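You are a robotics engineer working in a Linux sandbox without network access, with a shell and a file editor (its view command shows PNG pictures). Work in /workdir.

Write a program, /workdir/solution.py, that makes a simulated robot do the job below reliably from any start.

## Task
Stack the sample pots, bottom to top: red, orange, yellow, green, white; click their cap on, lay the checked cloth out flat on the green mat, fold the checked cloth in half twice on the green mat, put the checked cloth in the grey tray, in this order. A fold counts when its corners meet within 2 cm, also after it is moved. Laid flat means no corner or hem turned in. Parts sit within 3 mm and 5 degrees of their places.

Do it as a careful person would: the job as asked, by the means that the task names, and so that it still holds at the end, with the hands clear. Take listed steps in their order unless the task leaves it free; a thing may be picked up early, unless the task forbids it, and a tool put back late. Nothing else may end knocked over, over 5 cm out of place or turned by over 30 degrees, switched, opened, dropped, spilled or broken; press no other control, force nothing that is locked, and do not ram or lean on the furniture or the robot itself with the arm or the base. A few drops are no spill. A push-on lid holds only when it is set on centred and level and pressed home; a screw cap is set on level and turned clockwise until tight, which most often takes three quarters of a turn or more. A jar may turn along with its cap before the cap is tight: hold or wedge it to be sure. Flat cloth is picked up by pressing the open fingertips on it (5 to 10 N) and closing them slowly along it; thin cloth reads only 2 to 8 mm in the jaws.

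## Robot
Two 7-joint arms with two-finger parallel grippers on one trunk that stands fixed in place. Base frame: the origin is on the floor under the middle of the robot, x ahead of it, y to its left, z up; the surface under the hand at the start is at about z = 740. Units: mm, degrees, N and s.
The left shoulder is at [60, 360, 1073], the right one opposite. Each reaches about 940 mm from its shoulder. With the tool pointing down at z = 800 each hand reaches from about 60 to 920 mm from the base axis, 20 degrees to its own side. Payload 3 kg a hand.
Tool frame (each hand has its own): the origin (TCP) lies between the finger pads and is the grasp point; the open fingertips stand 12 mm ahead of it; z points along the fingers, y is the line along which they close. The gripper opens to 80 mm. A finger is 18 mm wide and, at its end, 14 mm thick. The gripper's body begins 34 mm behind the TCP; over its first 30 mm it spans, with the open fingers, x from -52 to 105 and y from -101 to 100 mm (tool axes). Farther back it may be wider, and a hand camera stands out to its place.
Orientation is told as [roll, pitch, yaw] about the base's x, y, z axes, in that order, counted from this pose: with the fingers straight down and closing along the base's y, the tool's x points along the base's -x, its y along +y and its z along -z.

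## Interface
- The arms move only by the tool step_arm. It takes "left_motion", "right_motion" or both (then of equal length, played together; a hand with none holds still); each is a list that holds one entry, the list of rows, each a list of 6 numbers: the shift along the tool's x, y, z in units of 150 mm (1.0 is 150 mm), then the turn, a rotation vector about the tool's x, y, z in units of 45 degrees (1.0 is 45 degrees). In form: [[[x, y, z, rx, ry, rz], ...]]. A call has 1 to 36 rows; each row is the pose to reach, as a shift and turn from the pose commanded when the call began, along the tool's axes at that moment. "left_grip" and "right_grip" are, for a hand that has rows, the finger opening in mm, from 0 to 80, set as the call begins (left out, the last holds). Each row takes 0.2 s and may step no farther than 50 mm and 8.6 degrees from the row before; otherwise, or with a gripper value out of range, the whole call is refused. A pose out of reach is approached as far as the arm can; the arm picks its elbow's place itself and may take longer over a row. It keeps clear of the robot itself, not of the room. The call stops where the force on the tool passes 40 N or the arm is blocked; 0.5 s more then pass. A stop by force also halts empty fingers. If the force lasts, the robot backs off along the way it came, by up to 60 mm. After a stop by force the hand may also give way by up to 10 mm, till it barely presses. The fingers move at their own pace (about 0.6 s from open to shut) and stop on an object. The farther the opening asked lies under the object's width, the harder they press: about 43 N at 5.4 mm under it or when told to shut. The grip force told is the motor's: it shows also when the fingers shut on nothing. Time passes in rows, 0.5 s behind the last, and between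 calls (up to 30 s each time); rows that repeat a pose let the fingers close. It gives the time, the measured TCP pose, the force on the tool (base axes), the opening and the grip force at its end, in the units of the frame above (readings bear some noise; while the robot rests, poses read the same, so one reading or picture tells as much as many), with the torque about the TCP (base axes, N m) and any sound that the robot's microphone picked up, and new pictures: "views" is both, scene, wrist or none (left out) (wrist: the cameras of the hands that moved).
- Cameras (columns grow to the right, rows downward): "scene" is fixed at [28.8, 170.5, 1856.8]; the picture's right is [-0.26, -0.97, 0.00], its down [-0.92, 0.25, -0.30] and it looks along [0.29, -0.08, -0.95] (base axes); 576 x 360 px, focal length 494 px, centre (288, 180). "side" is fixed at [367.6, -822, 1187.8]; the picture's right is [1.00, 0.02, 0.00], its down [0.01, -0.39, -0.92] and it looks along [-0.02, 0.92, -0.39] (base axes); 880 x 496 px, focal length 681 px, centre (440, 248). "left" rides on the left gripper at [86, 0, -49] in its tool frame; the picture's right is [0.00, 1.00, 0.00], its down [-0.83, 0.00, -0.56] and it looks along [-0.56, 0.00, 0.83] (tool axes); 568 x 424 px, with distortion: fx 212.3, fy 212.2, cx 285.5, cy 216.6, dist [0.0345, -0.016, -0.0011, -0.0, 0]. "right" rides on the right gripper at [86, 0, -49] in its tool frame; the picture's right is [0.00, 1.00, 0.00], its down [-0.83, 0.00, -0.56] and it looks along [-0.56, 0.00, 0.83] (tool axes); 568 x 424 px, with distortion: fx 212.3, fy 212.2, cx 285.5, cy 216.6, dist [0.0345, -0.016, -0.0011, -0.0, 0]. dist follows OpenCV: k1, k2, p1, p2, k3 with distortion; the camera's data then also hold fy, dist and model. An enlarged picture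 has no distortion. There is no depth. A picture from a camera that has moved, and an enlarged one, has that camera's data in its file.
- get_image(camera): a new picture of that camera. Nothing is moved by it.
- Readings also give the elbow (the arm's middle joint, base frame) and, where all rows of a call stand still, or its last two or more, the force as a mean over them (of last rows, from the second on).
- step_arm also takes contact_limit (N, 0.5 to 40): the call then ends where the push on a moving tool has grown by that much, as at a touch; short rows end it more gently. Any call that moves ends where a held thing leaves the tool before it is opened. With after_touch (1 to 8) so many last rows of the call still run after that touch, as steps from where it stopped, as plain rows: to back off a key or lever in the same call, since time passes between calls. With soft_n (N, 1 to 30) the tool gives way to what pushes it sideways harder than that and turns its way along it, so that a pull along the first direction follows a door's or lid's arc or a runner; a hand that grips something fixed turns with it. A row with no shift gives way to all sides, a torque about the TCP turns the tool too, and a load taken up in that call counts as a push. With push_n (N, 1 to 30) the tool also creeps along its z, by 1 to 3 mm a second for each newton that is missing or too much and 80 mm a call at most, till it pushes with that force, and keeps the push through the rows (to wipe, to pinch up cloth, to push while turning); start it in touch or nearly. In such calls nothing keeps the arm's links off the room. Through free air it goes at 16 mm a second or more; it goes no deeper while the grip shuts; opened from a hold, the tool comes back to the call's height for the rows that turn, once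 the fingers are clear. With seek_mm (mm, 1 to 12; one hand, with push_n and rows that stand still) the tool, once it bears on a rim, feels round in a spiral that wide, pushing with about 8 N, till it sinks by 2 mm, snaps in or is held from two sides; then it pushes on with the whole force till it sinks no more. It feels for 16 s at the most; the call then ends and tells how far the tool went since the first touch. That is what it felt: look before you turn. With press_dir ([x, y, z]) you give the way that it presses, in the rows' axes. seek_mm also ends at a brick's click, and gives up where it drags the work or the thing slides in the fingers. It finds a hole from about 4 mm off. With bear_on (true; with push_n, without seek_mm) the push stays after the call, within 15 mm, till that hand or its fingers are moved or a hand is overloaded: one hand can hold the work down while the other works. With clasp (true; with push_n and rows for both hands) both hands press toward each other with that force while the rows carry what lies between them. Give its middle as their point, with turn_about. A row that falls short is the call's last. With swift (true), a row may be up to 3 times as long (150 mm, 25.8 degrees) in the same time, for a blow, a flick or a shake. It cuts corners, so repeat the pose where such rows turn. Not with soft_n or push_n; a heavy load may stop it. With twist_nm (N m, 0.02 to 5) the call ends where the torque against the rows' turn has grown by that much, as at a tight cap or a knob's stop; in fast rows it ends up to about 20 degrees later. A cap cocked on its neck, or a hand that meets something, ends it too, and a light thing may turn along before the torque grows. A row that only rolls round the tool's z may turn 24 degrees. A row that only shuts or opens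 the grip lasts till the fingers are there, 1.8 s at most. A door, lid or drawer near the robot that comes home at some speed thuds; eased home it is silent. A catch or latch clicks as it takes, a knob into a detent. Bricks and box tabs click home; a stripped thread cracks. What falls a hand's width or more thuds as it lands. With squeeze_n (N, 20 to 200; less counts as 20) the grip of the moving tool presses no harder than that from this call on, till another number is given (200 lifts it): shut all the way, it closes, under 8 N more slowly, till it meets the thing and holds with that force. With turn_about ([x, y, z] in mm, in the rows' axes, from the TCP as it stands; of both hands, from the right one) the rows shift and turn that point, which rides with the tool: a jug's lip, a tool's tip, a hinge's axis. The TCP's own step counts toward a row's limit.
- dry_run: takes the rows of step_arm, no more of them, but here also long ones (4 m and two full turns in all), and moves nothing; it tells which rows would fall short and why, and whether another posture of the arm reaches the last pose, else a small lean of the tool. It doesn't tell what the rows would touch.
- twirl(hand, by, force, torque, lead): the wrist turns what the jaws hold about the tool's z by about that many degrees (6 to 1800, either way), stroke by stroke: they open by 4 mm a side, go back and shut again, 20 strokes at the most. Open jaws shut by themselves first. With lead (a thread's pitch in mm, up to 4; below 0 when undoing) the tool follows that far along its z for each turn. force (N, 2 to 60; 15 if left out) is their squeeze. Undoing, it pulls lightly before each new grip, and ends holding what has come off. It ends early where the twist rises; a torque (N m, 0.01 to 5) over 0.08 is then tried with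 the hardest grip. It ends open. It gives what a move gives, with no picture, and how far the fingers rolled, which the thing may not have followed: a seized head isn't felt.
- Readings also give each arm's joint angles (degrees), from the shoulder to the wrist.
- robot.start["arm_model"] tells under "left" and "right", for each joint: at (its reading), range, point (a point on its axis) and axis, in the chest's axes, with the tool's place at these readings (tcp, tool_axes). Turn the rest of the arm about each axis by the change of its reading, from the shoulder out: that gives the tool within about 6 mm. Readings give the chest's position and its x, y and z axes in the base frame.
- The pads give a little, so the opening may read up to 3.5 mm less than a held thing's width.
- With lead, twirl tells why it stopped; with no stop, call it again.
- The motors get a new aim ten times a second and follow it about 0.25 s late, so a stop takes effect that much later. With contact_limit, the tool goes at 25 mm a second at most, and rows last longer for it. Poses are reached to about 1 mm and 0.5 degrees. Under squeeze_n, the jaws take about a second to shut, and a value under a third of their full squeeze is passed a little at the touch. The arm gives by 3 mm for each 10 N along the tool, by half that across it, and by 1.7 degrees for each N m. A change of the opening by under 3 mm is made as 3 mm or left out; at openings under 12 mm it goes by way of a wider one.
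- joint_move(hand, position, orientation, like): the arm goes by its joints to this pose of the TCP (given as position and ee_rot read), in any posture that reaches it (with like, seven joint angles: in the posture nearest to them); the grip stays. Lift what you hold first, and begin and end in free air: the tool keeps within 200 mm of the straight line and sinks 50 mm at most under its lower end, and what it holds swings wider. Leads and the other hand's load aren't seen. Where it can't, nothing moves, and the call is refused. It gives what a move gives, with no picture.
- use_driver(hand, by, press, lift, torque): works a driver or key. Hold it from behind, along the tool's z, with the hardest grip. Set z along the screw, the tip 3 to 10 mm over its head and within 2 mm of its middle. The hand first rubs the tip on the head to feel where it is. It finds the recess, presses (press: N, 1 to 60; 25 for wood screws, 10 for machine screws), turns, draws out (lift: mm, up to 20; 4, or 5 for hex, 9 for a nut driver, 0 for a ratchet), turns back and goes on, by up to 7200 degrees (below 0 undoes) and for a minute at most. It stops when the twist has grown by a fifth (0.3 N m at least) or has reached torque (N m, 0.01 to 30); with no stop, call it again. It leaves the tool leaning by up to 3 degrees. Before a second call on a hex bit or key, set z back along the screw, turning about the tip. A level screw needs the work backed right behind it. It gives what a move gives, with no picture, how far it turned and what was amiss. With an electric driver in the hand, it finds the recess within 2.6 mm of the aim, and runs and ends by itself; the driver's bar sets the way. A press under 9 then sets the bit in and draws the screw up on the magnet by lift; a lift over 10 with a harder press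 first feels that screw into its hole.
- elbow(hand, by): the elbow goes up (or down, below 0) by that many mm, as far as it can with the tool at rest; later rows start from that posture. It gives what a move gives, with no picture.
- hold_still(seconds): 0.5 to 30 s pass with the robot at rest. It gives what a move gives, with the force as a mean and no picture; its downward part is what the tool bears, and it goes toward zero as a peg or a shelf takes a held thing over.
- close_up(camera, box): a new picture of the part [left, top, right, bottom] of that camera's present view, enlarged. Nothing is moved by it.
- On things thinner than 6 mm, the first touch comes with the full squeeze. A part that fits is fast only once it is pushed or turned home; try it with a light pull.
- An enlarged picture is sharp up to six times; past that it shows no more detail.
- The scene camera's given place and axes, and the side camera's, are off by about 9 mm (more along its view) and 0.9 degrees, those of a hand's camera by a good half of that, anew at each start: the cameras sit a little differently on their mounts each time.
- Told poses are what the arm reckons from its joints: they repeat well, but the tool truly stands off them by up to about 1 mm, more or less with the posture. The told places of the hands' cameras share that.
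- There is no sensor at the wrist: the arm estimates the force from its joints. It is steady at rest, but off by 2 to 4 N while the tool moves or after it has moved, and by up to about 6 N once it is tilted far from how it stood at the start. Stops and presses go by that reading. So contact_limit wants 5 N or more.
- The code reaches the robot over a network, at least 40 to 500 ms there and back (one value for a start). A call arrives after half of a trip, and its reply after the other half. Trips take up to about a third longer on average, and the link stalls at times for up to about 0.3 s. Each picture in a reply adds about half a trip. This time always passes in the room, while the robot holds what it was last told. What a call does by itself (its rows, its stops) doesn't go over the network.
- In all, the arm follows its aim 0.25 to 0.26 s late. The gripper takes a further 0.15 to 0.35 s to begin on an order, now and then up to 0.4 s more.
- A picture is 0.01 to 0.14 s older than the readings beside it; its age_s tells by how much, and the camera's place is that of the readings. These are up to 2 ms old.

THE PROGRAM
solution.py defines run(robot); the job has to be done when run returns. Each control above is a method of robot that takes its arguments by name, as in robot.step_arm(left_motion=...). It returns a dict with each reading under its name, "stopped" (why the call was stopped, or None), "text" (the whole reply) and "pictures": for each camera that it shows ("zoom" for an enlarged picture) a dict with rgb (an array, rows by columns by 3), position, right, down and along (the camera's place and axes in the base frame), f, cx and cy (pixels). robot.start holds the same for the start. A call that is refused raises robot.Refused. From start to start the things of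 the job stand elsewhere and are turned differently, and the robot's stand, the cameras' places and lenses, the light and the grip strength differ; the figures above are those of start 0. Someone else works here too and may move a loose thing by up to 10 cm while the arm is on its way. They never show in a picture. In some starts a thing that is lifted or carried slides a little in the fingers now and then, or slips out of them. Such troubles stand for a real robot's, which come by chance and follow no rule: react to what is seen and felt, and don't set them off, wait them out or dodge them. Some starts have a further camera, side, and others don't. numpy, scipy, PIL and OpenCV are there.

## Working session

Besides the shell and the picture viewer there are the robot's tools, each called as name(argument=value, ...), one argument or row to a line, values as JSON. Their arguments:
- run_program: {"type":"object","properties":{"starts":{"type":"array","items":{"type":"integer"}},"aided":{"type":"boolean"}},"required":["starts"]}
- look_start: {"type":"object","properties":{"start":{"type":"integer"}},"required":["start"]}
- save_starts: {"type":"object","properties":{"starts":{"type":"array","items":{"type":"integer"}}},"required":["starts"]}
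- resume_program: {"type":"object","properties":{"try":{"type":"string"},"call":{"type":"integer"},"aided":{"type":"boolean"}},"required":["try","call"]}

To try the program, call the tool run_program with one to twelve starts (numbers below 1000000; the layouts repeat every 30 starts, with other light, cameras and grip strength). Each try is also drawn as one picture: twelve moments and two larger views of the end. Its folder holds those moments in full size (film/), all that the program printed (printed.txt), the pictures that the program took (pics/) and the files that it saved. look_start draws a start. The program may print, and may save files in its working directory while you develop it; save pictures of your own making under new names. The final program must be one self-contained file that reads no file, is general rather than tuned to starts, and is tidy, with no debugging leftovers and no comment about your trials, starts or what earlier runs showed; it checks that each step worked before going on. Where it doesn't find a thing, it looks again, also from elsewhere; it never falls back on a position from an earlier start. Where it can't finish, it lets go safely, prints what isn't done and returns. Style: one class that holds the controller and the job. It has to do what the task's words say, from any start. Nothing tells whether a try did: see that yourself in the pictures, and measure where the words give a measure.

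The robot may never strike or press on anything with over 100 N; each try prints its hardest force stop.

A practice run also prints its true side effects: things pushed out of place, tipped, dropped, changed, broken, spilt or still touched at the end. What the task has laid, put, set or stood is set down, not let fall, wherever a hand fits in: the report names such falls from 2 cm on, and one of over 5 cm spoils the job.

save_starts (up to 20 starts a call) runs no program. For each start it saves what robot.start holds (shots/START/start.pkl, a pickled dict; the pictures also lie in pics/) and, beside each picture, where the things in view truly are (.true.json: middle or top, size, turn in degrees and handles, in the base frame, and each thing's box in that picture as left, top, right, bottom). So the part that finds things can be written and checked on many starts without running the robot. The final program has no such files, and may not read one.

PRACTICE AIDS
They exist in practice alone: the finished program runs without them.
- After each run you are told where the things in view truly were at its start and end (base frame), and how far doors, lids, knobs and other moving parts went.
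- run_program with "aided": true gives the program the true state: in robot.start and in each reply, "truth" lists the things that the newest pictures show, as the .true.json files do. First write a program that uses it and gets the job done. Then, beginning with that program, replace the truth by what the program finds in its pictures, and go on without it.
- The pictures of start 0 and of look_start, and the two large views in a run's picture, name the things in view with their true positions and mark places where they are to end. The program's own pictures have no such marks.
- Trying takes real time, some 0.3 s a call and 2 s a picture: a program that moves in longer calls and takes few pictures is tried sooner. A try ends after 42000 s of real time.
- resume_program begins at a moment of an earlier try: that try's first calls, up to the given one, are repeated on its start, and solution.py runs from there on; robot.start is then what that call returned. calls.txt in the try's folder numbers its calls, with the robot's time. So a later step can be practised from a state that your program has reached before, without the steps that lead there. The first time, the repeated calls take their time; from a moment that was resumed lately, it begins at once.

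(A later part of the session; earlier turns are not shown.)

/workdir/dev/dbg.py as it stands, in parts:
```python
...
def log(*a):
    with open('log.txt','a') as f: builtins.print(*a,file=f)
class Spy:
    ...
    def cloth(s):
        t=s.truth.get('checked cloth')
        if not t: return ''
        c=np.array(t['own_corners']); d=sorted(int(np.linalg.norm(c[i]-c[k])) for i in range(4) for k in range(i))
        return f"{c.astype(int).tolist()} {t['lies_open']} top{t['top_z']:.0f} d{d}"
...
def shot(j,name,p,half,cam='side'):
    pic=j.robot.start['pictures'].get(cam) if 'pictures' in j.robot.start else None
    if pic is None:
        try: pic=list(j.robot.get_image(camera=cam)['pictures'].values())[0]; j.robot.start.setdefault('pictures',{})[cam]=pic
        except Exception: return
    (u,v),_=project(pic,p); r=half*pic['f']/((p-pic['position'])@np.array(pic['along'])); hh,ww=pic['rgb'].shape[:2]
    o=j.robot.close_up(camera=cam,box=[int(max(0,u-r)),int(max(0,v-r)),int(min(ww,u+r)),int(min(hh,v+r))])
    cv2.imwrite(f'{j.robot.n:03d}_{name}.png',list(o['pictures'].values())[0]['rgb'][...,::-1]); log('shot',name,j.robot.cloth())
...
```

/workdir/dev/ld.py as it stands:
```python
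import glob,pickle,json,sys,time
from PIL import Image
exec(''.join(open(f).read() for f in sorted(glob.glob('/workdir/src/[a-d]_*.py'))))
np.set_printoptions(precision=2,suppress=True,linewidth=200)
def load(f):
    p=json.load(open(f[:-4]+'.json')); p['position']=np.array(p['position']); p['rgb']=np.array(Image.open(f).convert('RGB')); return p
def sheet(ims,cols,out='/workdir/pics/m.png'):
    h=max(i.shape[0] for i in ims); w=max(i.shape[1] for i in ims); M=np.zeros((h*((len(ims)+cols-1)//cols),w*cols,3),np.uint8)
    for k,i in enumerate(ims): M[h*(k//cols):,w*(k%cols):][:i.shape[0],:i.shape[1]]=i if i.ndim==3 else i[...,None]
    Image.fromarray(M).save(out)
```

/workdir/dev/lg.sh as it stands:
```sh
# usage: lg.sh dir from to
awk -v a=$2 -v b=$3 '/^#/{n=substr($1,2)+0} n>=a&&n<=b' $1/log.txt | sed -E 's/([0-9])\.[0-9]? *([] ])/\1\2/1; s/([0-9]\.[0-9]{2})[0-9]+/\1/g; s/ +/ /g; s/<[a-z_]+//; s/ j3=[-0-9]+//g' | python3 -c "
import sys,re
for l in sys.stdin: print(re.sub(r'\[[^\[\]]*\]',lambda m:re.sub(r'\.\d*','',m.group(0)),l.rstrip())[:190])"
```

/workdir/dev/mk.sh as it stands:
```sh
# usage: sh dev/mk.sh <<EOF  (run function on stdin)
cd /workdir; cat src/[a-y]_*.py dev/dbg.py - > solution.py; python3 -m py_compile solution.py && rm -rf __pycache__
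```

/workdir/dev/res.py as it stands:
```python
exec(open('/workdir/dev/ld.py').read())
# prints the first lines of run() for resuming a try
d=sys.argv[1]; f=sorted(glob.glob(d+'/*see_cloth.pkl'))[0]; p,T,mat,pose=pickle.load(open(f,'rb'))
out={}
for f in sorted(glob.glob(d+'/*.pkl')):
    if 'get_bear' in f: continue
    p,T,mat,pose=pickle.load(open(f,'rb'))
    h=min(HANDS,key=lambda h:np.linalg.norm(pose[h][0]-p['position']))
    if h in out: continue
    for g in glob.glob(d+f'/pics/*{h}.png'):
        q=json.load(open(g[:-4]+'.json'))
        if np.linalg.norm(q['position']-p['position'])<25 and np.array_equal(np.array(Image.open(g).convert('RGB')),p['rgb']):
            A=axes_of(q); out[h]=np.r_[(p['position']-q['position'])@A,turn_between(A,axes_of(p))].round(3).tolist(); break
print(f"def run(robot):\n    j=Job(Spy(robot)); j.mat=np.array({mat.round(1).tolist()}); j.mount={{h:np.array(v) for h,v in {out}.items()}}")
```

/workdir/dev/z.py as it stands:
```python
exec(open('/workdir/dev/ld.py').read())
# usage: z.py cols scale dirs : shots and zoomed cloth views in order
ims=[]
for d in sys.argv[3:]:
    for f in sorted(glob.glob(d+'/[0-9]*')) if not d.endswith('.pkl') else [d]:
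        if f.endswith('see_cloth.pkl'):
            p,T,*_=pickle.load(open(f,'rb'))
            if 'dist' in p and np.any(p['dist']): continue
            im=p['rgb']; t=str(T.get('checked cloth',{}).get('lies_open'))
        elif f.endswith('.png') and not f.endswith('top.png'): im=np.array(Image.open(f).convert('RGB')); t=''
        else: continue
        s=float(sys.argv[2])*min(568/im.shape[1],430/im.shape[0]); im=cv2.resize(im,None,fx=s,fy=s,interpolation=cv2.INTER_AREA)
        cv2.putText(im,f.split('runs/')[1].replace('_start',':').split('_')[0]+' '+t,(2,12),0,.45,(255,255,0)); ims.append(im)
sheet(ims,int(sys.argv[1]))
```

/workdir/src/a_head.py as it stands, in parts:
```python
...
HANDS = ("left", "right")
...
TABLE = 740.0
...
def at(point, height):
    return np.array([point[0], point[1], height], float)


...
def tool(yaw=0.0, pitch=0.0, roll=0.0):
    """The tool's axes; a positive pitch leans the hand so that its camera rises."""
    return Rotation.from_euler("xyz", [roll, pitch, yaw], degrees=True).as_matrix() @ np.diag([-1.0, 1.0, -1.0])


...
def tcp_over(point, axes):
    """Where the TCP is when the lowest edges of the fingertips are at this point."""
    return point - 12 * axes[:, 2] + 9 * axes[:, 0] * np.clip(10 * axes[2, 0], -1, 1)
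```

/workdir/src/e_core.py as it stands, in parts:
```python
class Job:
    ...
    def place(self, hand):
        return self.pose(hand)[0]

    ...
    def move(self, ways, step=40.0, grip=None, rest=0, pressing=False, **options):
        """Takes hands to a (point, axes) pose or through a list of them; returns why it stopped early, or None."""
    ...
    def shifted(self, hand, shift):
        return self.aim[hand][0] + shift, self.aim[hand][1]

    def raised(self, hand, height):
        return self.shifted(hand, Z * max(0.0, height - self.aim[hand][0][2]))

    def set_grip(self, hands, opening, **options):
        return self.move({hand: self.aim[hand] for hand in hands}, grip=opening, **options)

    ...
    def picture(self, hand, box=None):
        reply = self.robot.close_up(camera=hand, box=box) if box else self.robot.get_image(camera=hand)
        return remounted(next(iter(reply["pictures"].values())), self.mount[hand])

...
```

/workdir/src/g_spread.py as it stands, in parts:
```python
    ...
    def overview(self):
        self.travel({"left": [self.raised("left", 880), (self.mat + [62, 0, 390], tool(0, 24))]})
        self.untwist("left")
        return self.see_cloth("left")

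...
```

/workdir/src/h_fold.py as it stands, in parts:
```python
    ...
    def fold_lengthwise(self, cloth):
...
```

View /workdir/pics/m.png

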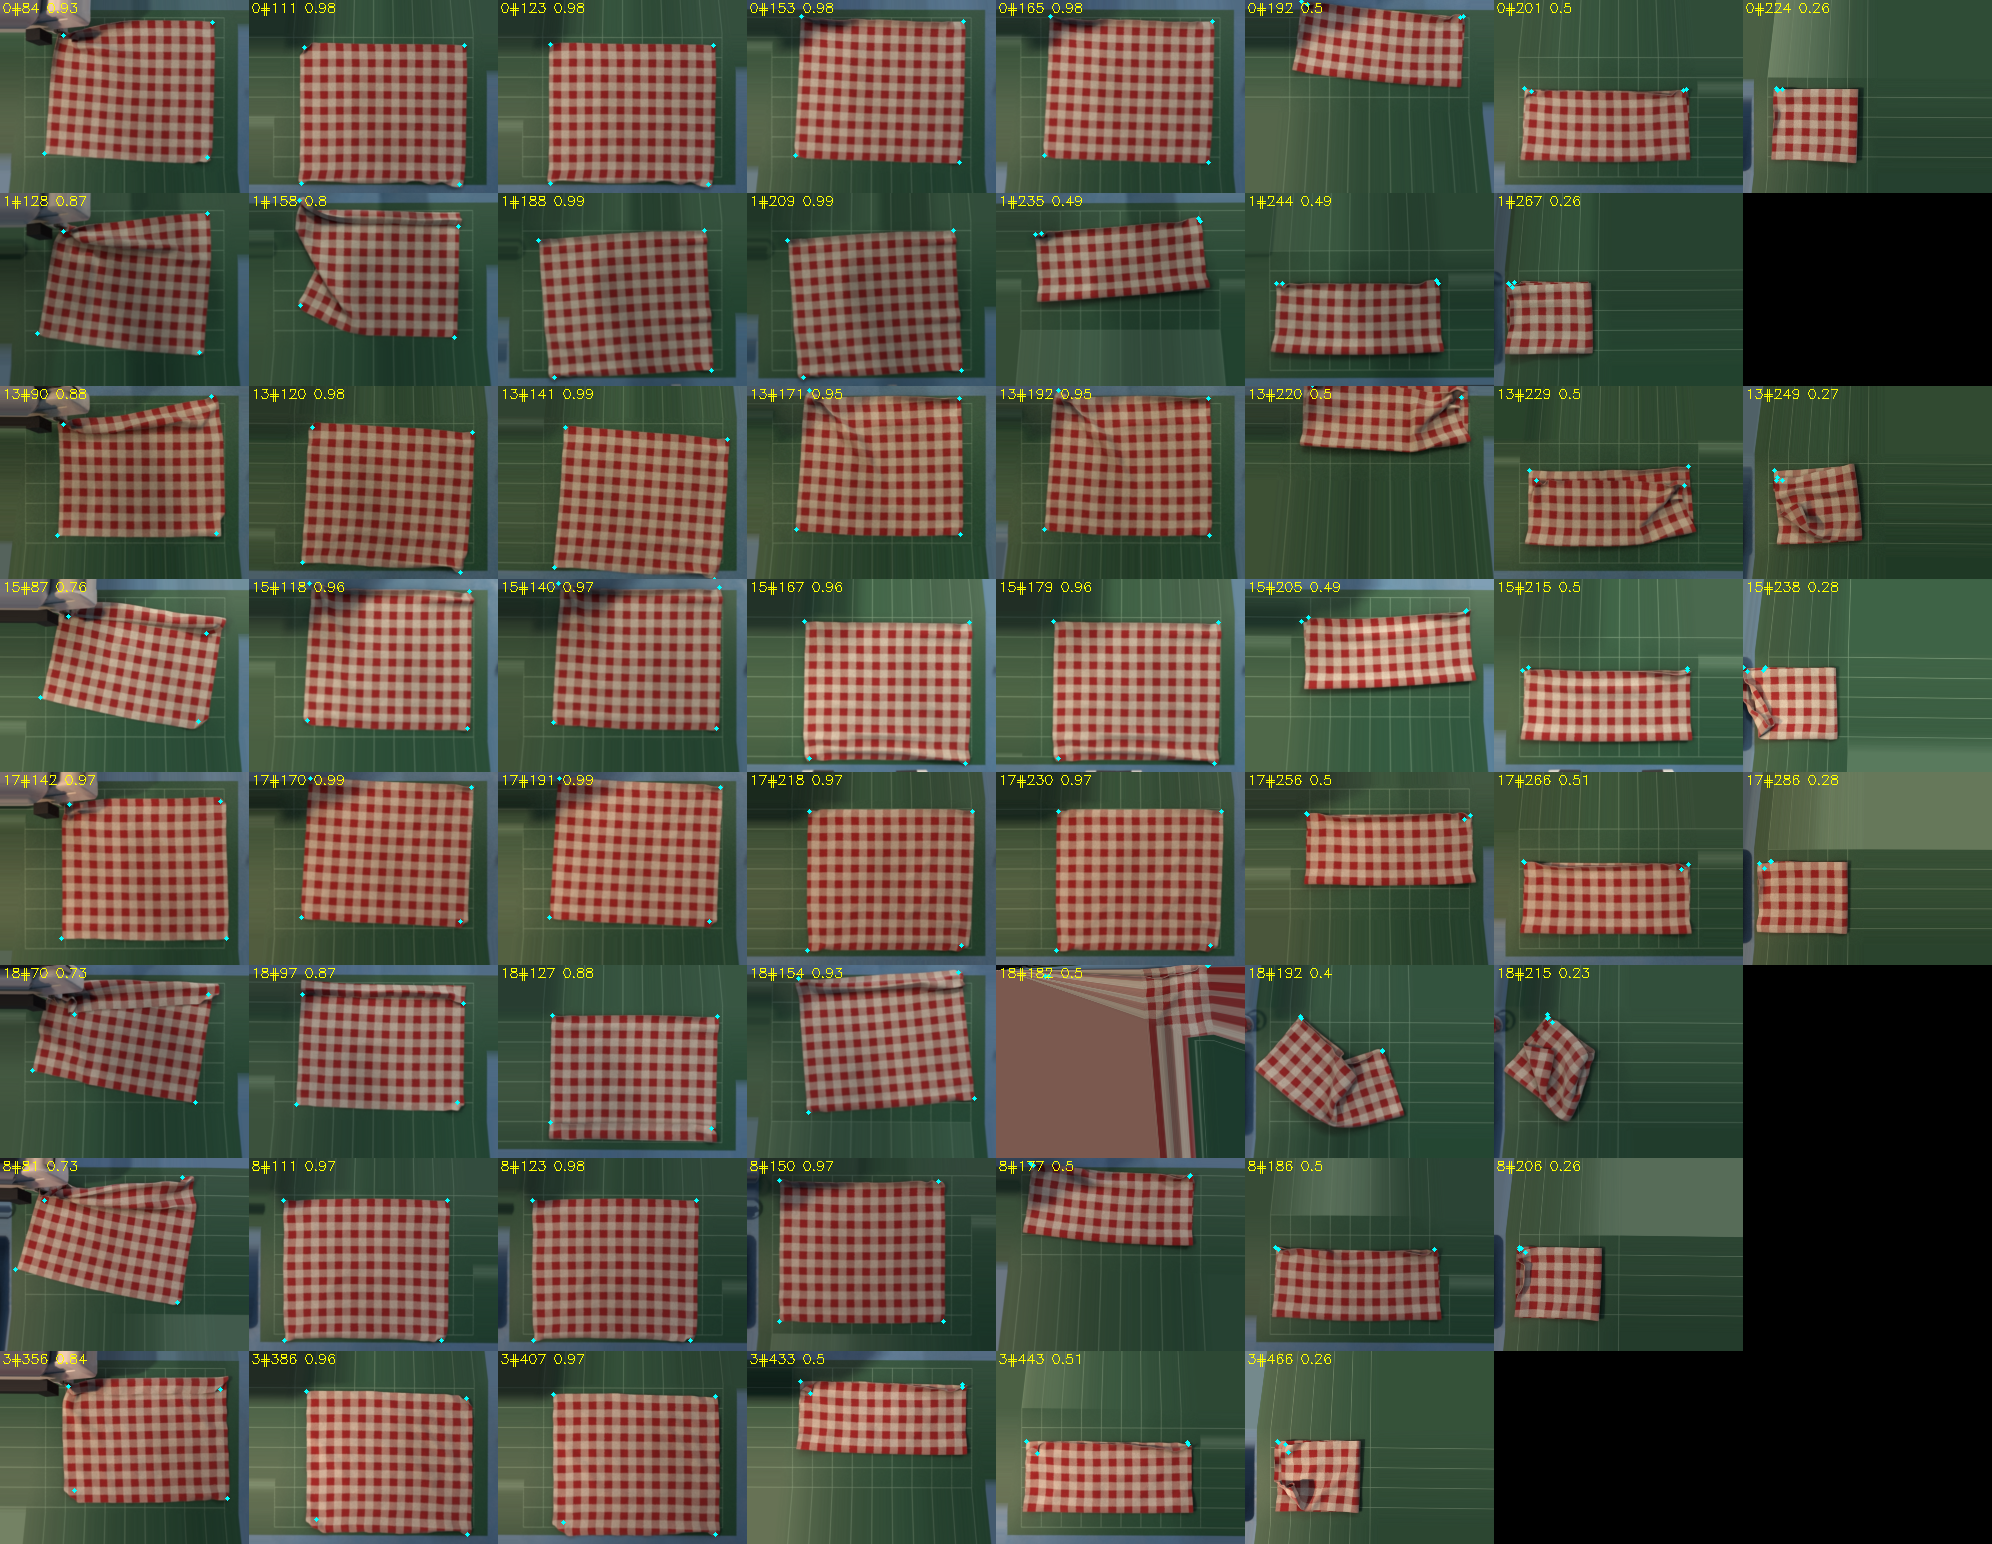

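```bash
cd /workdir; for s in 0 1 8 15 17 3; do echo "== $s"; awk '/^FOLD1/{print last; p=1} /^cloth/{last=$0} p&&/^(cloth|near|END)/' runs/038_start$s/log.txt | sed 's/, /,/g; s/(array.*//'; done; sh dev/lg.sh runs/038_start15 178 240 | grep -vE "^(cloth|near)|park|overview|hover|press"
```

```text
== 0
cloth 1.02 [422 413 355 353] [7,7,6] [[297,120,751],[645,106,745],[663,515,741],[309,525,741]] 0.98 top756 d[348,354,405,409,537,538]
near [[318,117,752],[384,141,803],[386,521,799],[328,528,741]] 0.49 top807 d[82,86,380,395,411,412]
cloth 0.521 [425 411 181 183] [8,7,3] [[260,126,741],[267,142,760],[299,523,759],[298,531,741]] 0.5 top760 d[19,25,382,390,399,406]
cloth 0.517 [426 411 179 180] [6,4,4] [[478,62,741],[484,78,759],[482,459,760],[480,467,741]] 0.5 top760 d[20,24,381,389,397,405]
near [[479,75,741],[484,90,759],[493,100,802],[496,164,788]] 0.26 top824 d[23,45,65,67,80,102]
cloth 0.27 [215 214 186 178] [2,2,1] [[479,72,741],[479,84,752],[477,68,749],[481,70,761]] 0.26 top761 d[9,12,16,16,16,20]
END [[493,-254,745],[489,-247,750],[486,-264,745],[485,-264,762]] 0.26 top763 d[9,12,17,17,21,21] 
== 1
cloth 1.004 [415 423 364 338] [9,8,6] [[372,87,748],[715,126,754],[698,521,741],[349,502,742]] 0.99 top754 d[345,349,395,415,524,542]
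near [[386,90,748],[448,113,807],[416,489,821],[361,503,742]] 0.49 top821 d[88,97,377,404,406,413]
cloth 0.514 [435 415 178 177] [5,5,5] [[359,83,743],[356,98,754],[318,492,753],[326,496,741]] 0.49 top758 d[14,18,395,399,411,414]
cloth 0.514 [435 404 185 180] [8,7,7] [[480,65,743],[480,79,754],[473,465,753],[481,469,741]] 0.49 top758 d[14,17,386,390,400,404]
near [[483,73,744],[482,87,754],[482,142,825],[498,159,805]] 0.25 top825 d[17,30,89,89,106,106]
cloth 0.272 [222 214 179 186] [7,5,4] [[484,25,741],[479,37,748],[481,21,755],[490,31,767]] 0.26 top772 d[14,14,17,18,22,27]
END [[508,-255,745],[497,-247,745],[493,-262,753],[498,-256,769]] 0.25 top769 d[13,17,17,18,25,26] 
== 8
cloth 1.015 [417 412 357 354] [6,6,6] [[313,116,751],[665,115,741],[664,525,741],[316,513,753]] 0.97 top757 d[348,352,397,410,529,539]
near [[326,115,751],[388,131,808],[372,511,805],[334,516,753]] 0.5 top813 d[64,85,380,392,401,402]
cloth 0.517 [429 408 181 186] [10,7,6] [[270,121,747],[276,129,757],[301,520,757],[303,519,742]] 0.5 top760 d[14,15,391,391,399,400]
cloth 0.51 [426 407 178 182] [8,6,4] [[479,111,747],[485,119,757],[484,509,756],[486,509,742]] 0.5 top759 d[14,14,390,390,398,398]
near [[480,122,747],[487,129,757],[489,171,811],[497,181,804]] 0.26 top816 d[14,14,68,70,81,83]
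cloth 0.271 [214 218 181 181] [5,3,2] [[480,97,741],[482,102,751],[484,98,761],[492,112,766]] 0.26 top766 d[10,11,16,20,20,31]
END [[491,-201,745],[486,-203,750],[499,-250,760],[493,-242,776]] 0.28 top777 d[7,18,47,49,51,51] 
== 15
cloth 0.995 [416 419 343 347] [7,4,3] [[361,27,741],[703,39,754],[717,430,745],[363,441,742]] 0.96 top755 d[342,354,391,414,526,537]
near [[370,27,741],[435,59,807],[449,437,796],[376,442,741]] 0.51 top812 d[91,98,378,393,415,421]
cloth 0.514 [433 414 177 183] [8,6,5] [[361,26,741],[351,42,745],[336,436,762],[333,438,741]] 0.49 top762 d[19,21,394,396,411,412]
cloth 0.52 [430 414 178 183] [6,4,4] [[483,-45,741],[476,-29,745],[484,367,763],[479,368,742]] 0.5 top763 d[17,21,396,397,412,413]
near [[483,-28,741],[476,-14,744],[480,33,830],[499,42,830]] 0.26 top830 d[15,21,98,105,107,114]
cloth 0.303 [246 278 179 190] [44,29,13] [[484,-66,741],[477,-60,741],[476,-117,745],[485,-105,765]] 0.28 top771 d[9,25,45,51,51,57]
== 17
cloth 1.014 [412 421 354 353] [10,5,5] [[354,498,748],[691,471,741],[702,85,741],[354,91,755]] 0.97 top755 d[338,348,386,407,508,540]
near [[371,501,747],[429,487,795],[423,86,805],[369,93,755]] 0.5 top808 d[73,76,400,401,408,422]
cloth 0.521 [431 413 180 182] [5,5,5] [[364,499,745],[375,482,760],[361,88,748],[363,90,745]] 0.5 top760 d[4,25,392,394,409,411]
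cloth 0.525 [431 416 177 183] [4,3,3] [[488,421,745],[500,404,760],[480,9,747],[482,11,745]] 0.51 top760 d[3,25,393,395,410,412]
near [[508,115,803],[514,69,807],[478,25,747],[480,28,744]] 0.25 top825 d[4,46,82,82,108,110]
cloth 0.298 [239 238 180 186] [14,5,4] [[486,-24,752],[497,-11,741],[479,3,743],[481,5,741]] 0.28 top757 d[3,20,22,22,29,31]
== 3
cloth 1.004 [419 417 344 355] [15,8,5] [[367,21,741],[688,46,741],[718,427,745],[372,425,749]] 0.97 top754 d[321,346,382,404,493,536]
near [[381,15,741],[435,42,795],[454,420,797],[385,420,750]] 0.5 top814 d[81,83,378,383,405,415]
cloth 0.519 [430 416 177 180] [6,6,5] [[335,15,741],[364,42,748],[349,421,763],[342,420,748]] 0.5 top763 d[16,40,378,379,405,406]
cloth 0.523 [430 414 177 182] [6,4,3] [[485,-42,741],[514,-15,747],[493,363,763],[486,362,748]] 0.51 top763 d[16,40,378,378,404,405]
near [[485,-28,741],[513,-1,747],[500,35,831],[530,62,799]] 0.26 top831 d[39,51,83,92,110,116]
cloth 0.27 [214 224 181 181] [16,7,3] [[485,-36,741],[511,-9,746],[486,-33,744],[491,-16,758]] 0.26 top792 d[4,22,24,26,34,37]
END [[491,-337,745],[516,-319,753],[489,-342,746],[492,-327,761]] 0.25 top786 d[5,18,21,26,31,36] 
edge left 1.00
edge right -2.00
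#187 359 pinch l[696 403 755] [ 1 14 90] F4.8 o33.0 g1 r[697 56 754] [ -1 14 -90] F6.2 o33.4 g1
#188 360 pinch l[696 403 755] [ 1 14 90] F5.1 o28.2 g1 r[698 57 754] [ -1 14 -90] F5.3 o28.6 g2
#189 362 pinch l[697 403 755] [ 1 15 90] F5.8 o22.6 g0 r[697 57 755] [ -1 15 -90] F4.3 o20.6 g0
#190 363 pinch l[696 403 755] [ 1 14 90] F4.6 o15.8 g1 r[697 57 755] [ -1 15 -90] F4.4 o16.8 g1
#191 365 pinch l[696 403 755] [ 1 15 90] F7.0 o12.2 g2 r[698 57 755 ] [ -1 15 -90] F5.3 o12.2 g0
#192 370 pinch l[696 403 755] [ 1 14 90] F5.6 o3.1 g5 r[698 57 755 ] [ -1 14 -90] F4.7 o3.2 g5
#193 371 pinch l[696 403 755] [ 1 14 90] F5.5 o3.1 g5 r[698 57 755 ] [ -1 14 -90] F4.6 o3.2 g5
#194 372 pinch l[696 403 755] [ 1 14 90] F5.7 o3.1 g5 r[698 57 755 ] [ -1 14 -90] F4.7 o3.2 g6
#195 374 pinch l[696 403 755] [ 1 14 90] F5.7 o3.1 g4 r[698 57 755 ] [ -1 14 -90] F4.6 o3.2 g5
#196 378 carry l[438 411 808] [ 1 15 90] F-0.6 o2.8 g4 r[433 61 808] [ -1 15 -90] F-1.7 o3.0 g4
edge left 13.0
edge right 6.5
#199 380 carry l[401 411 759 ] [ 1 15 90] F0.0 o2.9 g3 r[389 61 758 ] [ -1 15 -90] F-2.1 o3.0 g5
#200 381 stroke_off l[401 411 759 ] [ 1 15 90] F-0.4 o14.9 g0 r[389 62 758] [ -1 15 -90] F-2.8 o15.0 g0
#201 383 stroke_off l[351 411 759] [ 1 14 90] F0.9 o14.9 g0 r[339 62 758] [ -1 15 -90] F-1.1 o15.0 g0
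FOLD drag 0
#211 406 drag l[609 258 756] [ 0 15 87] F3.0 o29.9 g0 r[610 69 755] [ 0 14 -93 ] F1.5 o30.0 g0
FOLD2
edge left 1.50
#221 424 pinch l[557 361 754] [-2 0 -0] F5.4 o37.3 g1
#222 425 pinch l[558 362 754] [-2 0 -0] F6.3 o32.5 g1
#223 428 pinch l[557 360 754] [-2 -0 -0] F5.5 o27.4 g0
#224 430 pinch l[558 360 754] [-2 0 -0] F5.1 o19.1 g1
#225 431 pinch l[558 360 754] [-2 -0 -0] F5.0 o16.4 g1
#226 432 pinch l[558 360 754] [-2 -0 -0] F5.7 o10.9 g2
#227 437 pinch l[558 360 754] [-2 -0 -0] F5.8 o4.1 g8
#228 438 pinch l[558 360 754] [-2 -0 -0] F5.7 o4.1 g10
#229 440 pinch l[558 360 754] [-2 -0 -0] F5.7 o4.1 g9
#230 441 pinch l[558 360 754] [-2 -0 -0] F5.8 o4.1 g10
#231 446 carry l[552 30 811] [-2 0 -0] F-1.5 o4.0 g9
edge left 17.5
#233 447 carry l[551 -2 763] [-2 0 -0] F0.2 o4.2 g9
#234 453 stroke_off l[551 -2 762] [-2 0 -0] F1.2 o15.2 g0
#235 455 stroke_off l[551 -52 762] [-2 0 -0] F-0.6 o15.2 g0
FOLD tray
#240 463 survey r[ 653 -247 1040] [ 0 27 0] F0.2 o79.6 g0
```

```bash
cd /workdir; R=runs/038_start; python3 dev/z.py 3 1.15 ${R}0/123_see_cloth.pkl ${R}0/201_see_cloth.pkl ${R}0/224_see_cloth.pkl ${R}8/123_see_cloth.pkl ${R}8/186_see_cloth.pkl ${R}8/206_see_cloth.pkl ${R}17/230_see_cloth.pkl ${R}17/266_see_cloth.pkl ${R}15/238_see_cloth.pkl; for s in 0 8 13 17; do echo; grep -E "^(cloth (1|0.9)|FLAT)" ${R}$s/log.txt | sed 's/, /,/g; s/ d\[.*//'; done
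```

```text
cloth 0.984 [419 414 360 346] [20,17,16] [[639,96,742],[345,143,769],[311,515,749],[649,504,757]] 0.93 top781
FLAT lay a
cloth 0.991 [415 419 341 347] [13,3,3] [[715,117,742],[375,123,750],[369,524,748],[717,512,754]] 0.98 top755
FLAT smooth 1
cloth 0.99 [415 419 340 347] [4,3,2] [[714,117,742],[367,115,746],[369,524,748],[717,512,754]] 0.98 top755
FLAT lay b
cloth 1.021 [422 413 355 354] [7,6,5] [[297,120,751],[645,106,745],[663,515,741],[309,525,741]] 0.98 top756
FLAT smooth 1
cloth 1.02 [422 413 355 353] [7,7,6] [[297,120,751],[645,106,745],[663,515,741],[309,525,741]] 0.98 top756

FLAT lay a
cloth 0.982 [413 417 346 341] [7,6,5] [[713,124,744],[362,120,743],[362,530,742],[712,516,746]] 0.97 top751
FLAT smooth 1
cloth 0.98 [413 418 345 340] [7,5,4] [[713,124,744],[362,120,743],[362,531,741],[712,516,746]] 0.98 top751
FLAT lay b
cloth 1.015 [417 412 357 354] [6,6,6] [[313,116,751],[665,115,741],[664,525,741],[316,513,753]] 0.97 top757

cloth 0.918 [419 436 348 321] [28,23,20] [[628,128,745],[352,142,761],[282,513,753],[624,524,741]] 0.88 top778
FLAT lay a
cloth 1.001 [414 419 343 359] [10,9,6] [[697,117,745],[358,142,751],[372,542,746],[721,511,741]] 0.98 top755
FLAT smooth 2
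cloth 0.982 [419 417 327 355] [5,4,4] [[708,124,744],[358,151,749],[388,556,747],[739,525,741]] 0.99 top754
FLAT lay b
cloth 0.98 [422 395 350 351] [11,8,6] [[265,139,741],[613,106,741],[627,518,742],[287,515,756]] 0.95 top760
FLAT smooth 2
cloth 0.979 [421 395 350 351] [11,7,6] [[265,139,741],[614,105,741],[628,518,741],[287,515,756]] 0.95 top760

cloth 1.037 [416 445 359 386] [36,21,20] [[672,501,746],[331,485,749],[338,107,770],[673,89,742]] 0.97 top775
FLAT lay b
cloth 1.03 [421 414 357 360] [12,8,2] [[296,491,752],[630,463,741],[620,65,741],[272,89,756]] 0.99 top756
FLAT smooth 2
cloth 1.031 [421 415 357 360] [13,6,2] [[295,491,752],[630,464,741],[621,64,741],[272,89,756]] 0.99 top756
FLAT lay a
cloth 1.014 [411 421 354 353] [10,5,5] [[354,498,748],[691,471,741],[702,85,741],[354,91,755]] 0.97 top755
FLAT smooth 1
cloth 1.014 [412 421 354 353] [10,5,5] [[354,498,748],[691,471,741],[702,85,741],[354,91,755]] 0.97 top755
```

View /workdir/pics/m.png

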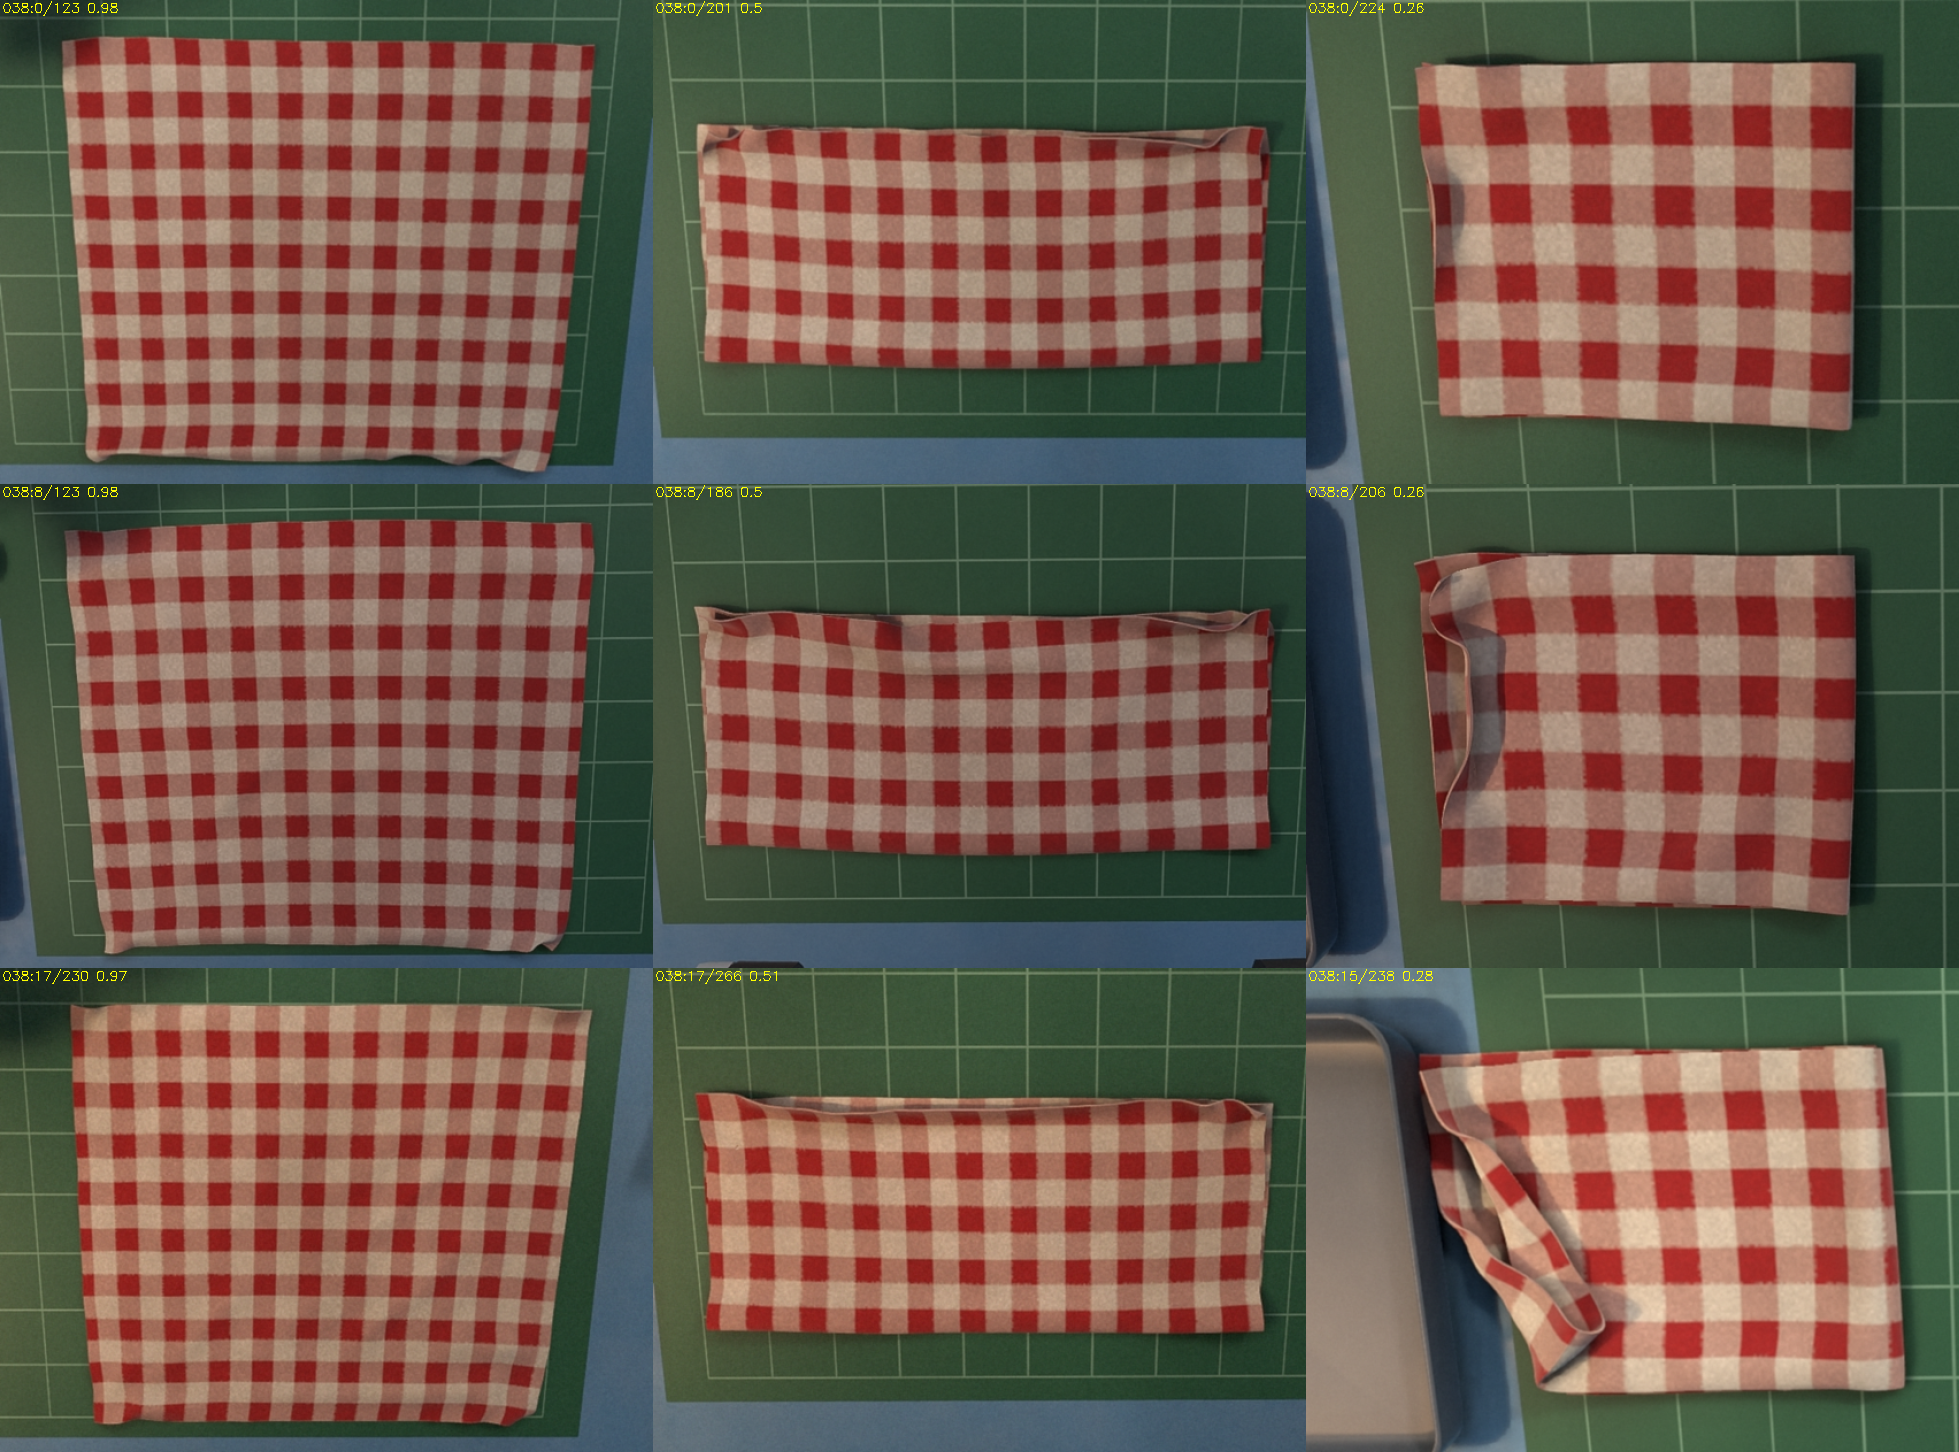

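```bash
cd /workdir; python3 dev/res.py runs/038_start0 > dev/h0.txt; python3 dev/res.py runs/038_start8 > dev/h8.txt; sed -n '198,202p' runs/038_start0/calls.txt | cut -c1-100; ls runs/038_start0/pics | grep -c side;  ls runs/038_start8/pics | grep -c side; (cat dev/h0.txt; cat <<'E'
    def C(): return np.array(j.robot.truth['checked cloth']['own_corners'])
    def look(name,i):
        p=C()[i]; j.move({'left':[j.raised('left',800),(at(p,800)+[20,0,0],tool(0,-10))]})
        o=j.robot.close_up(camera='left',box=[190,80,380,230]); cv2.imwrite(f'{j.robot.n:03d}_{name}.png',o['pictures']['zoom']['rgb'][...,::-1]); log('shot',name,j.robot.cloth())
    j.picture('left')
    for i,s,trials in ((3,1,((None,0),(2,1),(2,40),(7,1),(7,40))),(0,-1,((7,1),(7,10),(7,70)))):
        j.move({'left':(at(C()[i],850),tool())},grip=0); look('before',i)
        for depth,rest in trials:
            p=at(C()[i],TABLE)-s*16*Y; A=tool(90,0)
            j.move({'left':[(at(p+60*X,800),A),(tcp_over(p+60*X+8*Z,A),A)]},step=20)
            j.move({'left':(tcp_over(p+(16 if depth else -25)*X+8*Z,A),A)},step=8)
            if depth:
                j.move({'left':j.shifted('left',-14*Z)},step=1.5,contact_limit=5,pressing=True)
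                j.move({'left':j.shifted('left',-depth*Z)},step=1.5,rest=rest,pressing=True)
            look(f'd{depth}r{rest}',i)
E
) | sh dev/mk.sh
```

```text
198 430.1 s step_arm
199 433.0 s step_arm
200 433.2 s get_image
201 433.7 s close_up
202 437.2 s step_arm
2
2
```

resume_program(
  try="038_start0",
  call=201,
  aided=true,
)

```text
start 0: the program ran to its end; ended at 581 s after 57 calls; force stops 1, the hardest at 56 N; side effects: none; picture: runs/039_start0/film.png
truly, at the start (base frame, mm): red sample pot middle [400.0, -55.0, 760.0], turned -60.0 degrees; orange sample pot middle [297.0, -209.0, 760.0], turned -106.0 degrees; yellow sample pot middle [383.0, -254.0, 760.0], turned -173.0 degrees; green sample pot middle [391.0, -165.0, 760.0], turned -12.0 degrees; white sample pot middle [306.0, -25.0, 760.0], turned -89.0 degrees; black pot cap middle [299.0, -120.0, 748.0], turned -164.0 degrees; checked cloth middle [446.0, 252.0, 763.0], its own corners [[419.0, 197.0, 741.0], [489.0, 141.0, 741.0], [401.0, 228.0, 800.0], [364.0, 399.0, 741.0]], 19% lying open; green mat top [498.0, 295.0, 740.0], turned -90.0 degrees; grey tray top [573.0, -145.0, 744.0], turned -90.0 degrees; grey tray middle [573.0, -145.0, 755.0], turned -90.0 degrees
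truly, at the end (base frame, mm): red sample pot middle [400.0, -55.0, 760.0], turned -60.0 degrees; orange sample pot middle [297.0, -209.0, 760.0], turned -106.0 degrees; yellow sample pot middle [383.0, -254.0, 760.0], turned -173.0 degrees; green sample pot middle [391.0, -165.0, 760.0], turned -12.0 degrees; white sample pot middle [306.0, -25.0, 760.0], turned -89.0 degrees; black pot cap middle [299.0, -120.0, 748.0], turned -164.0 degrees; checked cloth middle [567.0, 265.0, 742.0], its own corners [[479.0, 60.0, 741.0], [477.0, 70.0, 748.0], [479.0, 462.0, 752.0], [480.0, 467.0, 741.0]], 50% lying open; green mat top [498.0, 295.0, 740.0], turned -90.0 degrees; grey tray top [573.0, -145.0, 744.0], turned -90.0 degrees; grey tray middle [573.0, -145.0, 755.0], turned -90.0 degrees
```

```bash
cd /workdir; grep -B3 "^shot" runs/039_start0/log.txt | grep -E "^shot| run" | awk '/^shot/{print last; print} {last=$0}' | sed -E 's/, /,/g; s/ +/ /g; s/ j3.*//; s/<<module>//' | cut -c1-120; python3 dev/z.py 5 0.6 runs/039_start0
```

```text
#2 436.6 run l[480.1 465.9 849.1] [-0.3 0. -0.3] F1.2 o0.0 g34
shot before [[478,62,741],[484,78,759],[482,459,760],[480,467,741]] 0.5 top760 d[20,24,381,389,397,405]
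#6 446.2 run l[455. 451.6 759.4] [-0.1 -0.1 89.8] F1.5 o0.0 g34
shot dNoner0 [[478,62,741],[484,78,759],[481,461,757],[480,467,741]] 0.5 top759 d[17,24,383,389,399,405]
#12 458.5 run l[496. 451.2 755. ] [-0.4 -0.3 89.7] F7.6 o0.0 g34
shot d2r1 [[478,62,741],[484,78,759],[479,462,752],[481,467,741]] 0.5 top759 d[12,24,384,389,400,405]
#19 479.8 run l[497.9 451.8 755.2] [ 0.3 0.3 90.2] F4.9 o0.0 g33
shot d2r40 [[478,62,741],[484,78,759],[479,462,752],[480,467,741]] 0.5 top759 d[12,24,384,389,400,405]
#25 492.9 run l[496.2 450.9 754.7] [-0.4 0.1 90. ] F15.8 o0.0 g33
shot d7r1 [[478,62,741],[484,78,759],[479,462,752],[480,467,741]] 0.5 top759 d[12,24,384,389,400,405]
#32 514.4 run l[496.3 450.7 754.7] [ 0. -0.2 90. ] F19.7 o0.0 g33
shot d7r40 [[478,62,741],[484,78,759],[479,462,752],[480,467,741]] 0.5 top759 d[12,24,384,389,400,405]
#35 522.1 run l[478.3 62.8 849.6] [ 0. -0.3 0.3] F0.1 o0.0 g34
shot before [[478,62,741],[484,78,759],[479,462,752],[480,467,741]] 0.5 top759 d[12,24,384,389,400,405]
#41 533.7 run l[495.3 77.9 754.8] [-0.4 0. 90.2] F16.7 o0.0 g34
shot d7r1 [[479,61,741],[476,71,748],[479,462,752],[480,467,741]] 0.5 top757 d[12,12,391,396,401,406]
#47 548.6 run l[495.2 76.7 754.8] [ 0. 0.2 90. ] F19.2 o0.0 g34
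shot d7r10 [[479,61,741],[477,71,748],[479,462,752],[480,467,741]] 0.5 top757 d[12,12,391,396,401,406]
#55 577.0 run l[495.7 76.7 754.7] [-0.2 0. 90.1] F17.0 o0.0 g33
shot d7r70 [[479,60,741],[477,70,748],[479,462,752],[480,467,741]] 0.5 top757 d[12,12,392,397,402,407]
```

View /workdir/pics/m.png

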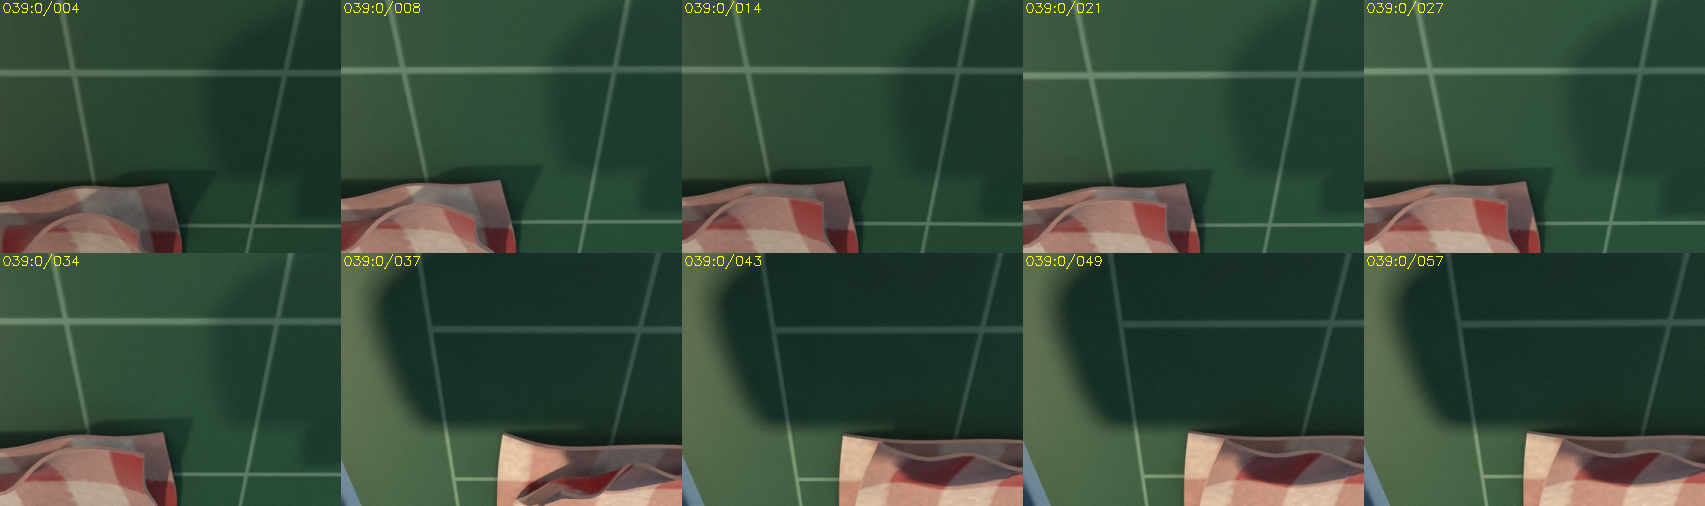

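```bash
cd /workdir; cat >> dev/dbg.py <<'E'
def jaws(j,name,h,box=(225,190,345,290)):
    o=j.robot.close_up(camera=h,box=list(box)); cv2.imwrite(f'{j.robot.n:03d}_{name}.png',o['pictures']['zoom']['rgb'][...,::-1])
E
(cat dev/h8.txt; cat <<'E'
    def S(n): shot(j,n,j.place('right')-8*Z-20*Y,50); jaws(j,n,'right')
    def off(hands,way):
        S('down'); j.set_grip(hands,15); S('open')
        for k in range(4): j.move({h:j.shifted(h,12*way) for h in hands},step=8); S(f's{k}')
    j.stroke_off=off
    p=j.pinch
    def pinch(*a,**k):
        p(*a,**k); S('pinched'); j.move({h:j.shifted(h,30*Z-12*X) for h in HANDS},step=15); S('up')
    j.pinch=pinch
    j.fold_lengthwise(j.overview())
E
) | sh dev/mk.sh
```

```text
(no output)
```

resume_program(
  try="038_start8",
  call=121,
  aided=true,
)

```text
start 8: the program ran to its end; ended at 292 s after 47 calls; force stops 0; side effects: checked cloth is still touched; picture: runs/040_start8/film.png
truly, at the start (base frame, mm): red sample pot middle [397.0, 17.0, 760.0], turned -23.0 degrees; orange sample pot middle [322.0, -185.0, 760.0], turned -80.0 degrees; yellow sample pot middle [404.0, -174.0, 760.0], turned 61.0 degrees; green sample pot middle [391.0, -77.0, 760.0], turned -114.0 degrees; white sample pot middle [302.0, 39.0, 760.0], turned -103.0 degrees; black pot cap middle [299.0, -55.0, 748.0], turned -153.0 degrees; checked cloth middle [486.0, 278.0, 764.0], its own corners [[459.0, 250.0, 741.0], [525.0, 181.0, 741.0], [432.0, 258.0, 772.0], [423.0, 429.0, 741.0]], 17% lying open; green mat top [498.0, 345.0, 740.0], turned -90.0 degrees; grey tray top [573.0, -95.0, 744.0], turned -90.0 degrees; grey tray middle [573.0, -95.0, 755.0], turned -90.0 degrees
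truly, at the end (base frame, mm): red sample pot middle [397.0, 17.0, 760.0], turned -23.0 degrees; orange sample pot middle [322.0, -185.0, 760.0], turned -80.0 degrees; yellow sample pot middle [404.0, -174.0, 760.0], turned 61.0 degrees; green sample pot middle [391.0, -77.0, 760.0], turned -114.0 degrees; white sample pot middle [302.0, 39.0, 760.0], turned -103.0 degrees; black pot cap middle [299.0, -55.0, 748.0], turned -153.0 degrees; checked cloth middle [457.0, 327.0, 742.0], its own corners [[370.0, 124.0, 747.0], [374.0, 119.0, 743.0], [373.0, 530.0, 741.0], [374.0, 529.0, 743.0]], 51% lying open; green mat top [498.0, 345.0, 740.0], turned -90.0 degrees; grey tray top [573.0, -95.0, 744.0], turned -90.0 degrees; yellow t-shirt middle [391.0, 795.0, 770.0], its own corners (two of the hem, then the upper outer ends) [[314.0, 816.0, 742.0], [380.0, 766.0, 744.0], [379.0, 709.0, 741.0], [336.0, 884.0, 741.0]], the middle of its top edge [490.0, 770.0, 749.0], 17% lying open; grey tray middle [573.0, -95.0, 755.0], turned -90.0 degrees
```

```bash
cd /workdir; grep "^shot" runs/040_start8/log.txt | sed 's/, /,/g'; python3 dev/z.py 6 0.55 runs/040_start8
```

```text
shot pinched [[710,124,744],[377,119,742],[378,531,742],[712,508,751]] 0.95 top755 d[333,334,384,412,513,525]
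shot up [[696,124,768],[377,119,742],[378,531,742],[699,507,779]] 0.92 top781 d[320,324,383,412,505,517]
shot down [[409,123,746],[374,119,745],[373,530,742],[412,512,755]] 0.51 top762 d[35,44,389,394,408,411]
shot open [[411,124,756],[374,119,746],[373,530,741],[415,514,757]] 0.51 top759 d[38,47,390,397,408,411]
shot s0 [[378,125,759],[374,119,744],[373,530,741],[387,516,762]] 0.51 top762 d[16,28,391,397,405,411]
shot s1 [[372,124,753],[374,119,744],[373,530,741],[376,522,753]] 0.51 top757 d[10,14,398,403,406,411]
shot s2 [[369,124,744],[374,119,742],[373,530,741],[374,528,743]] 0.51 top754 d[3,7,404,406,409,411]
shot s3 [[369,124,744],[374,119,742],[373,530,741],[374,529,743]] 0.51 top753 d[2,7,405,406,410,411]
```

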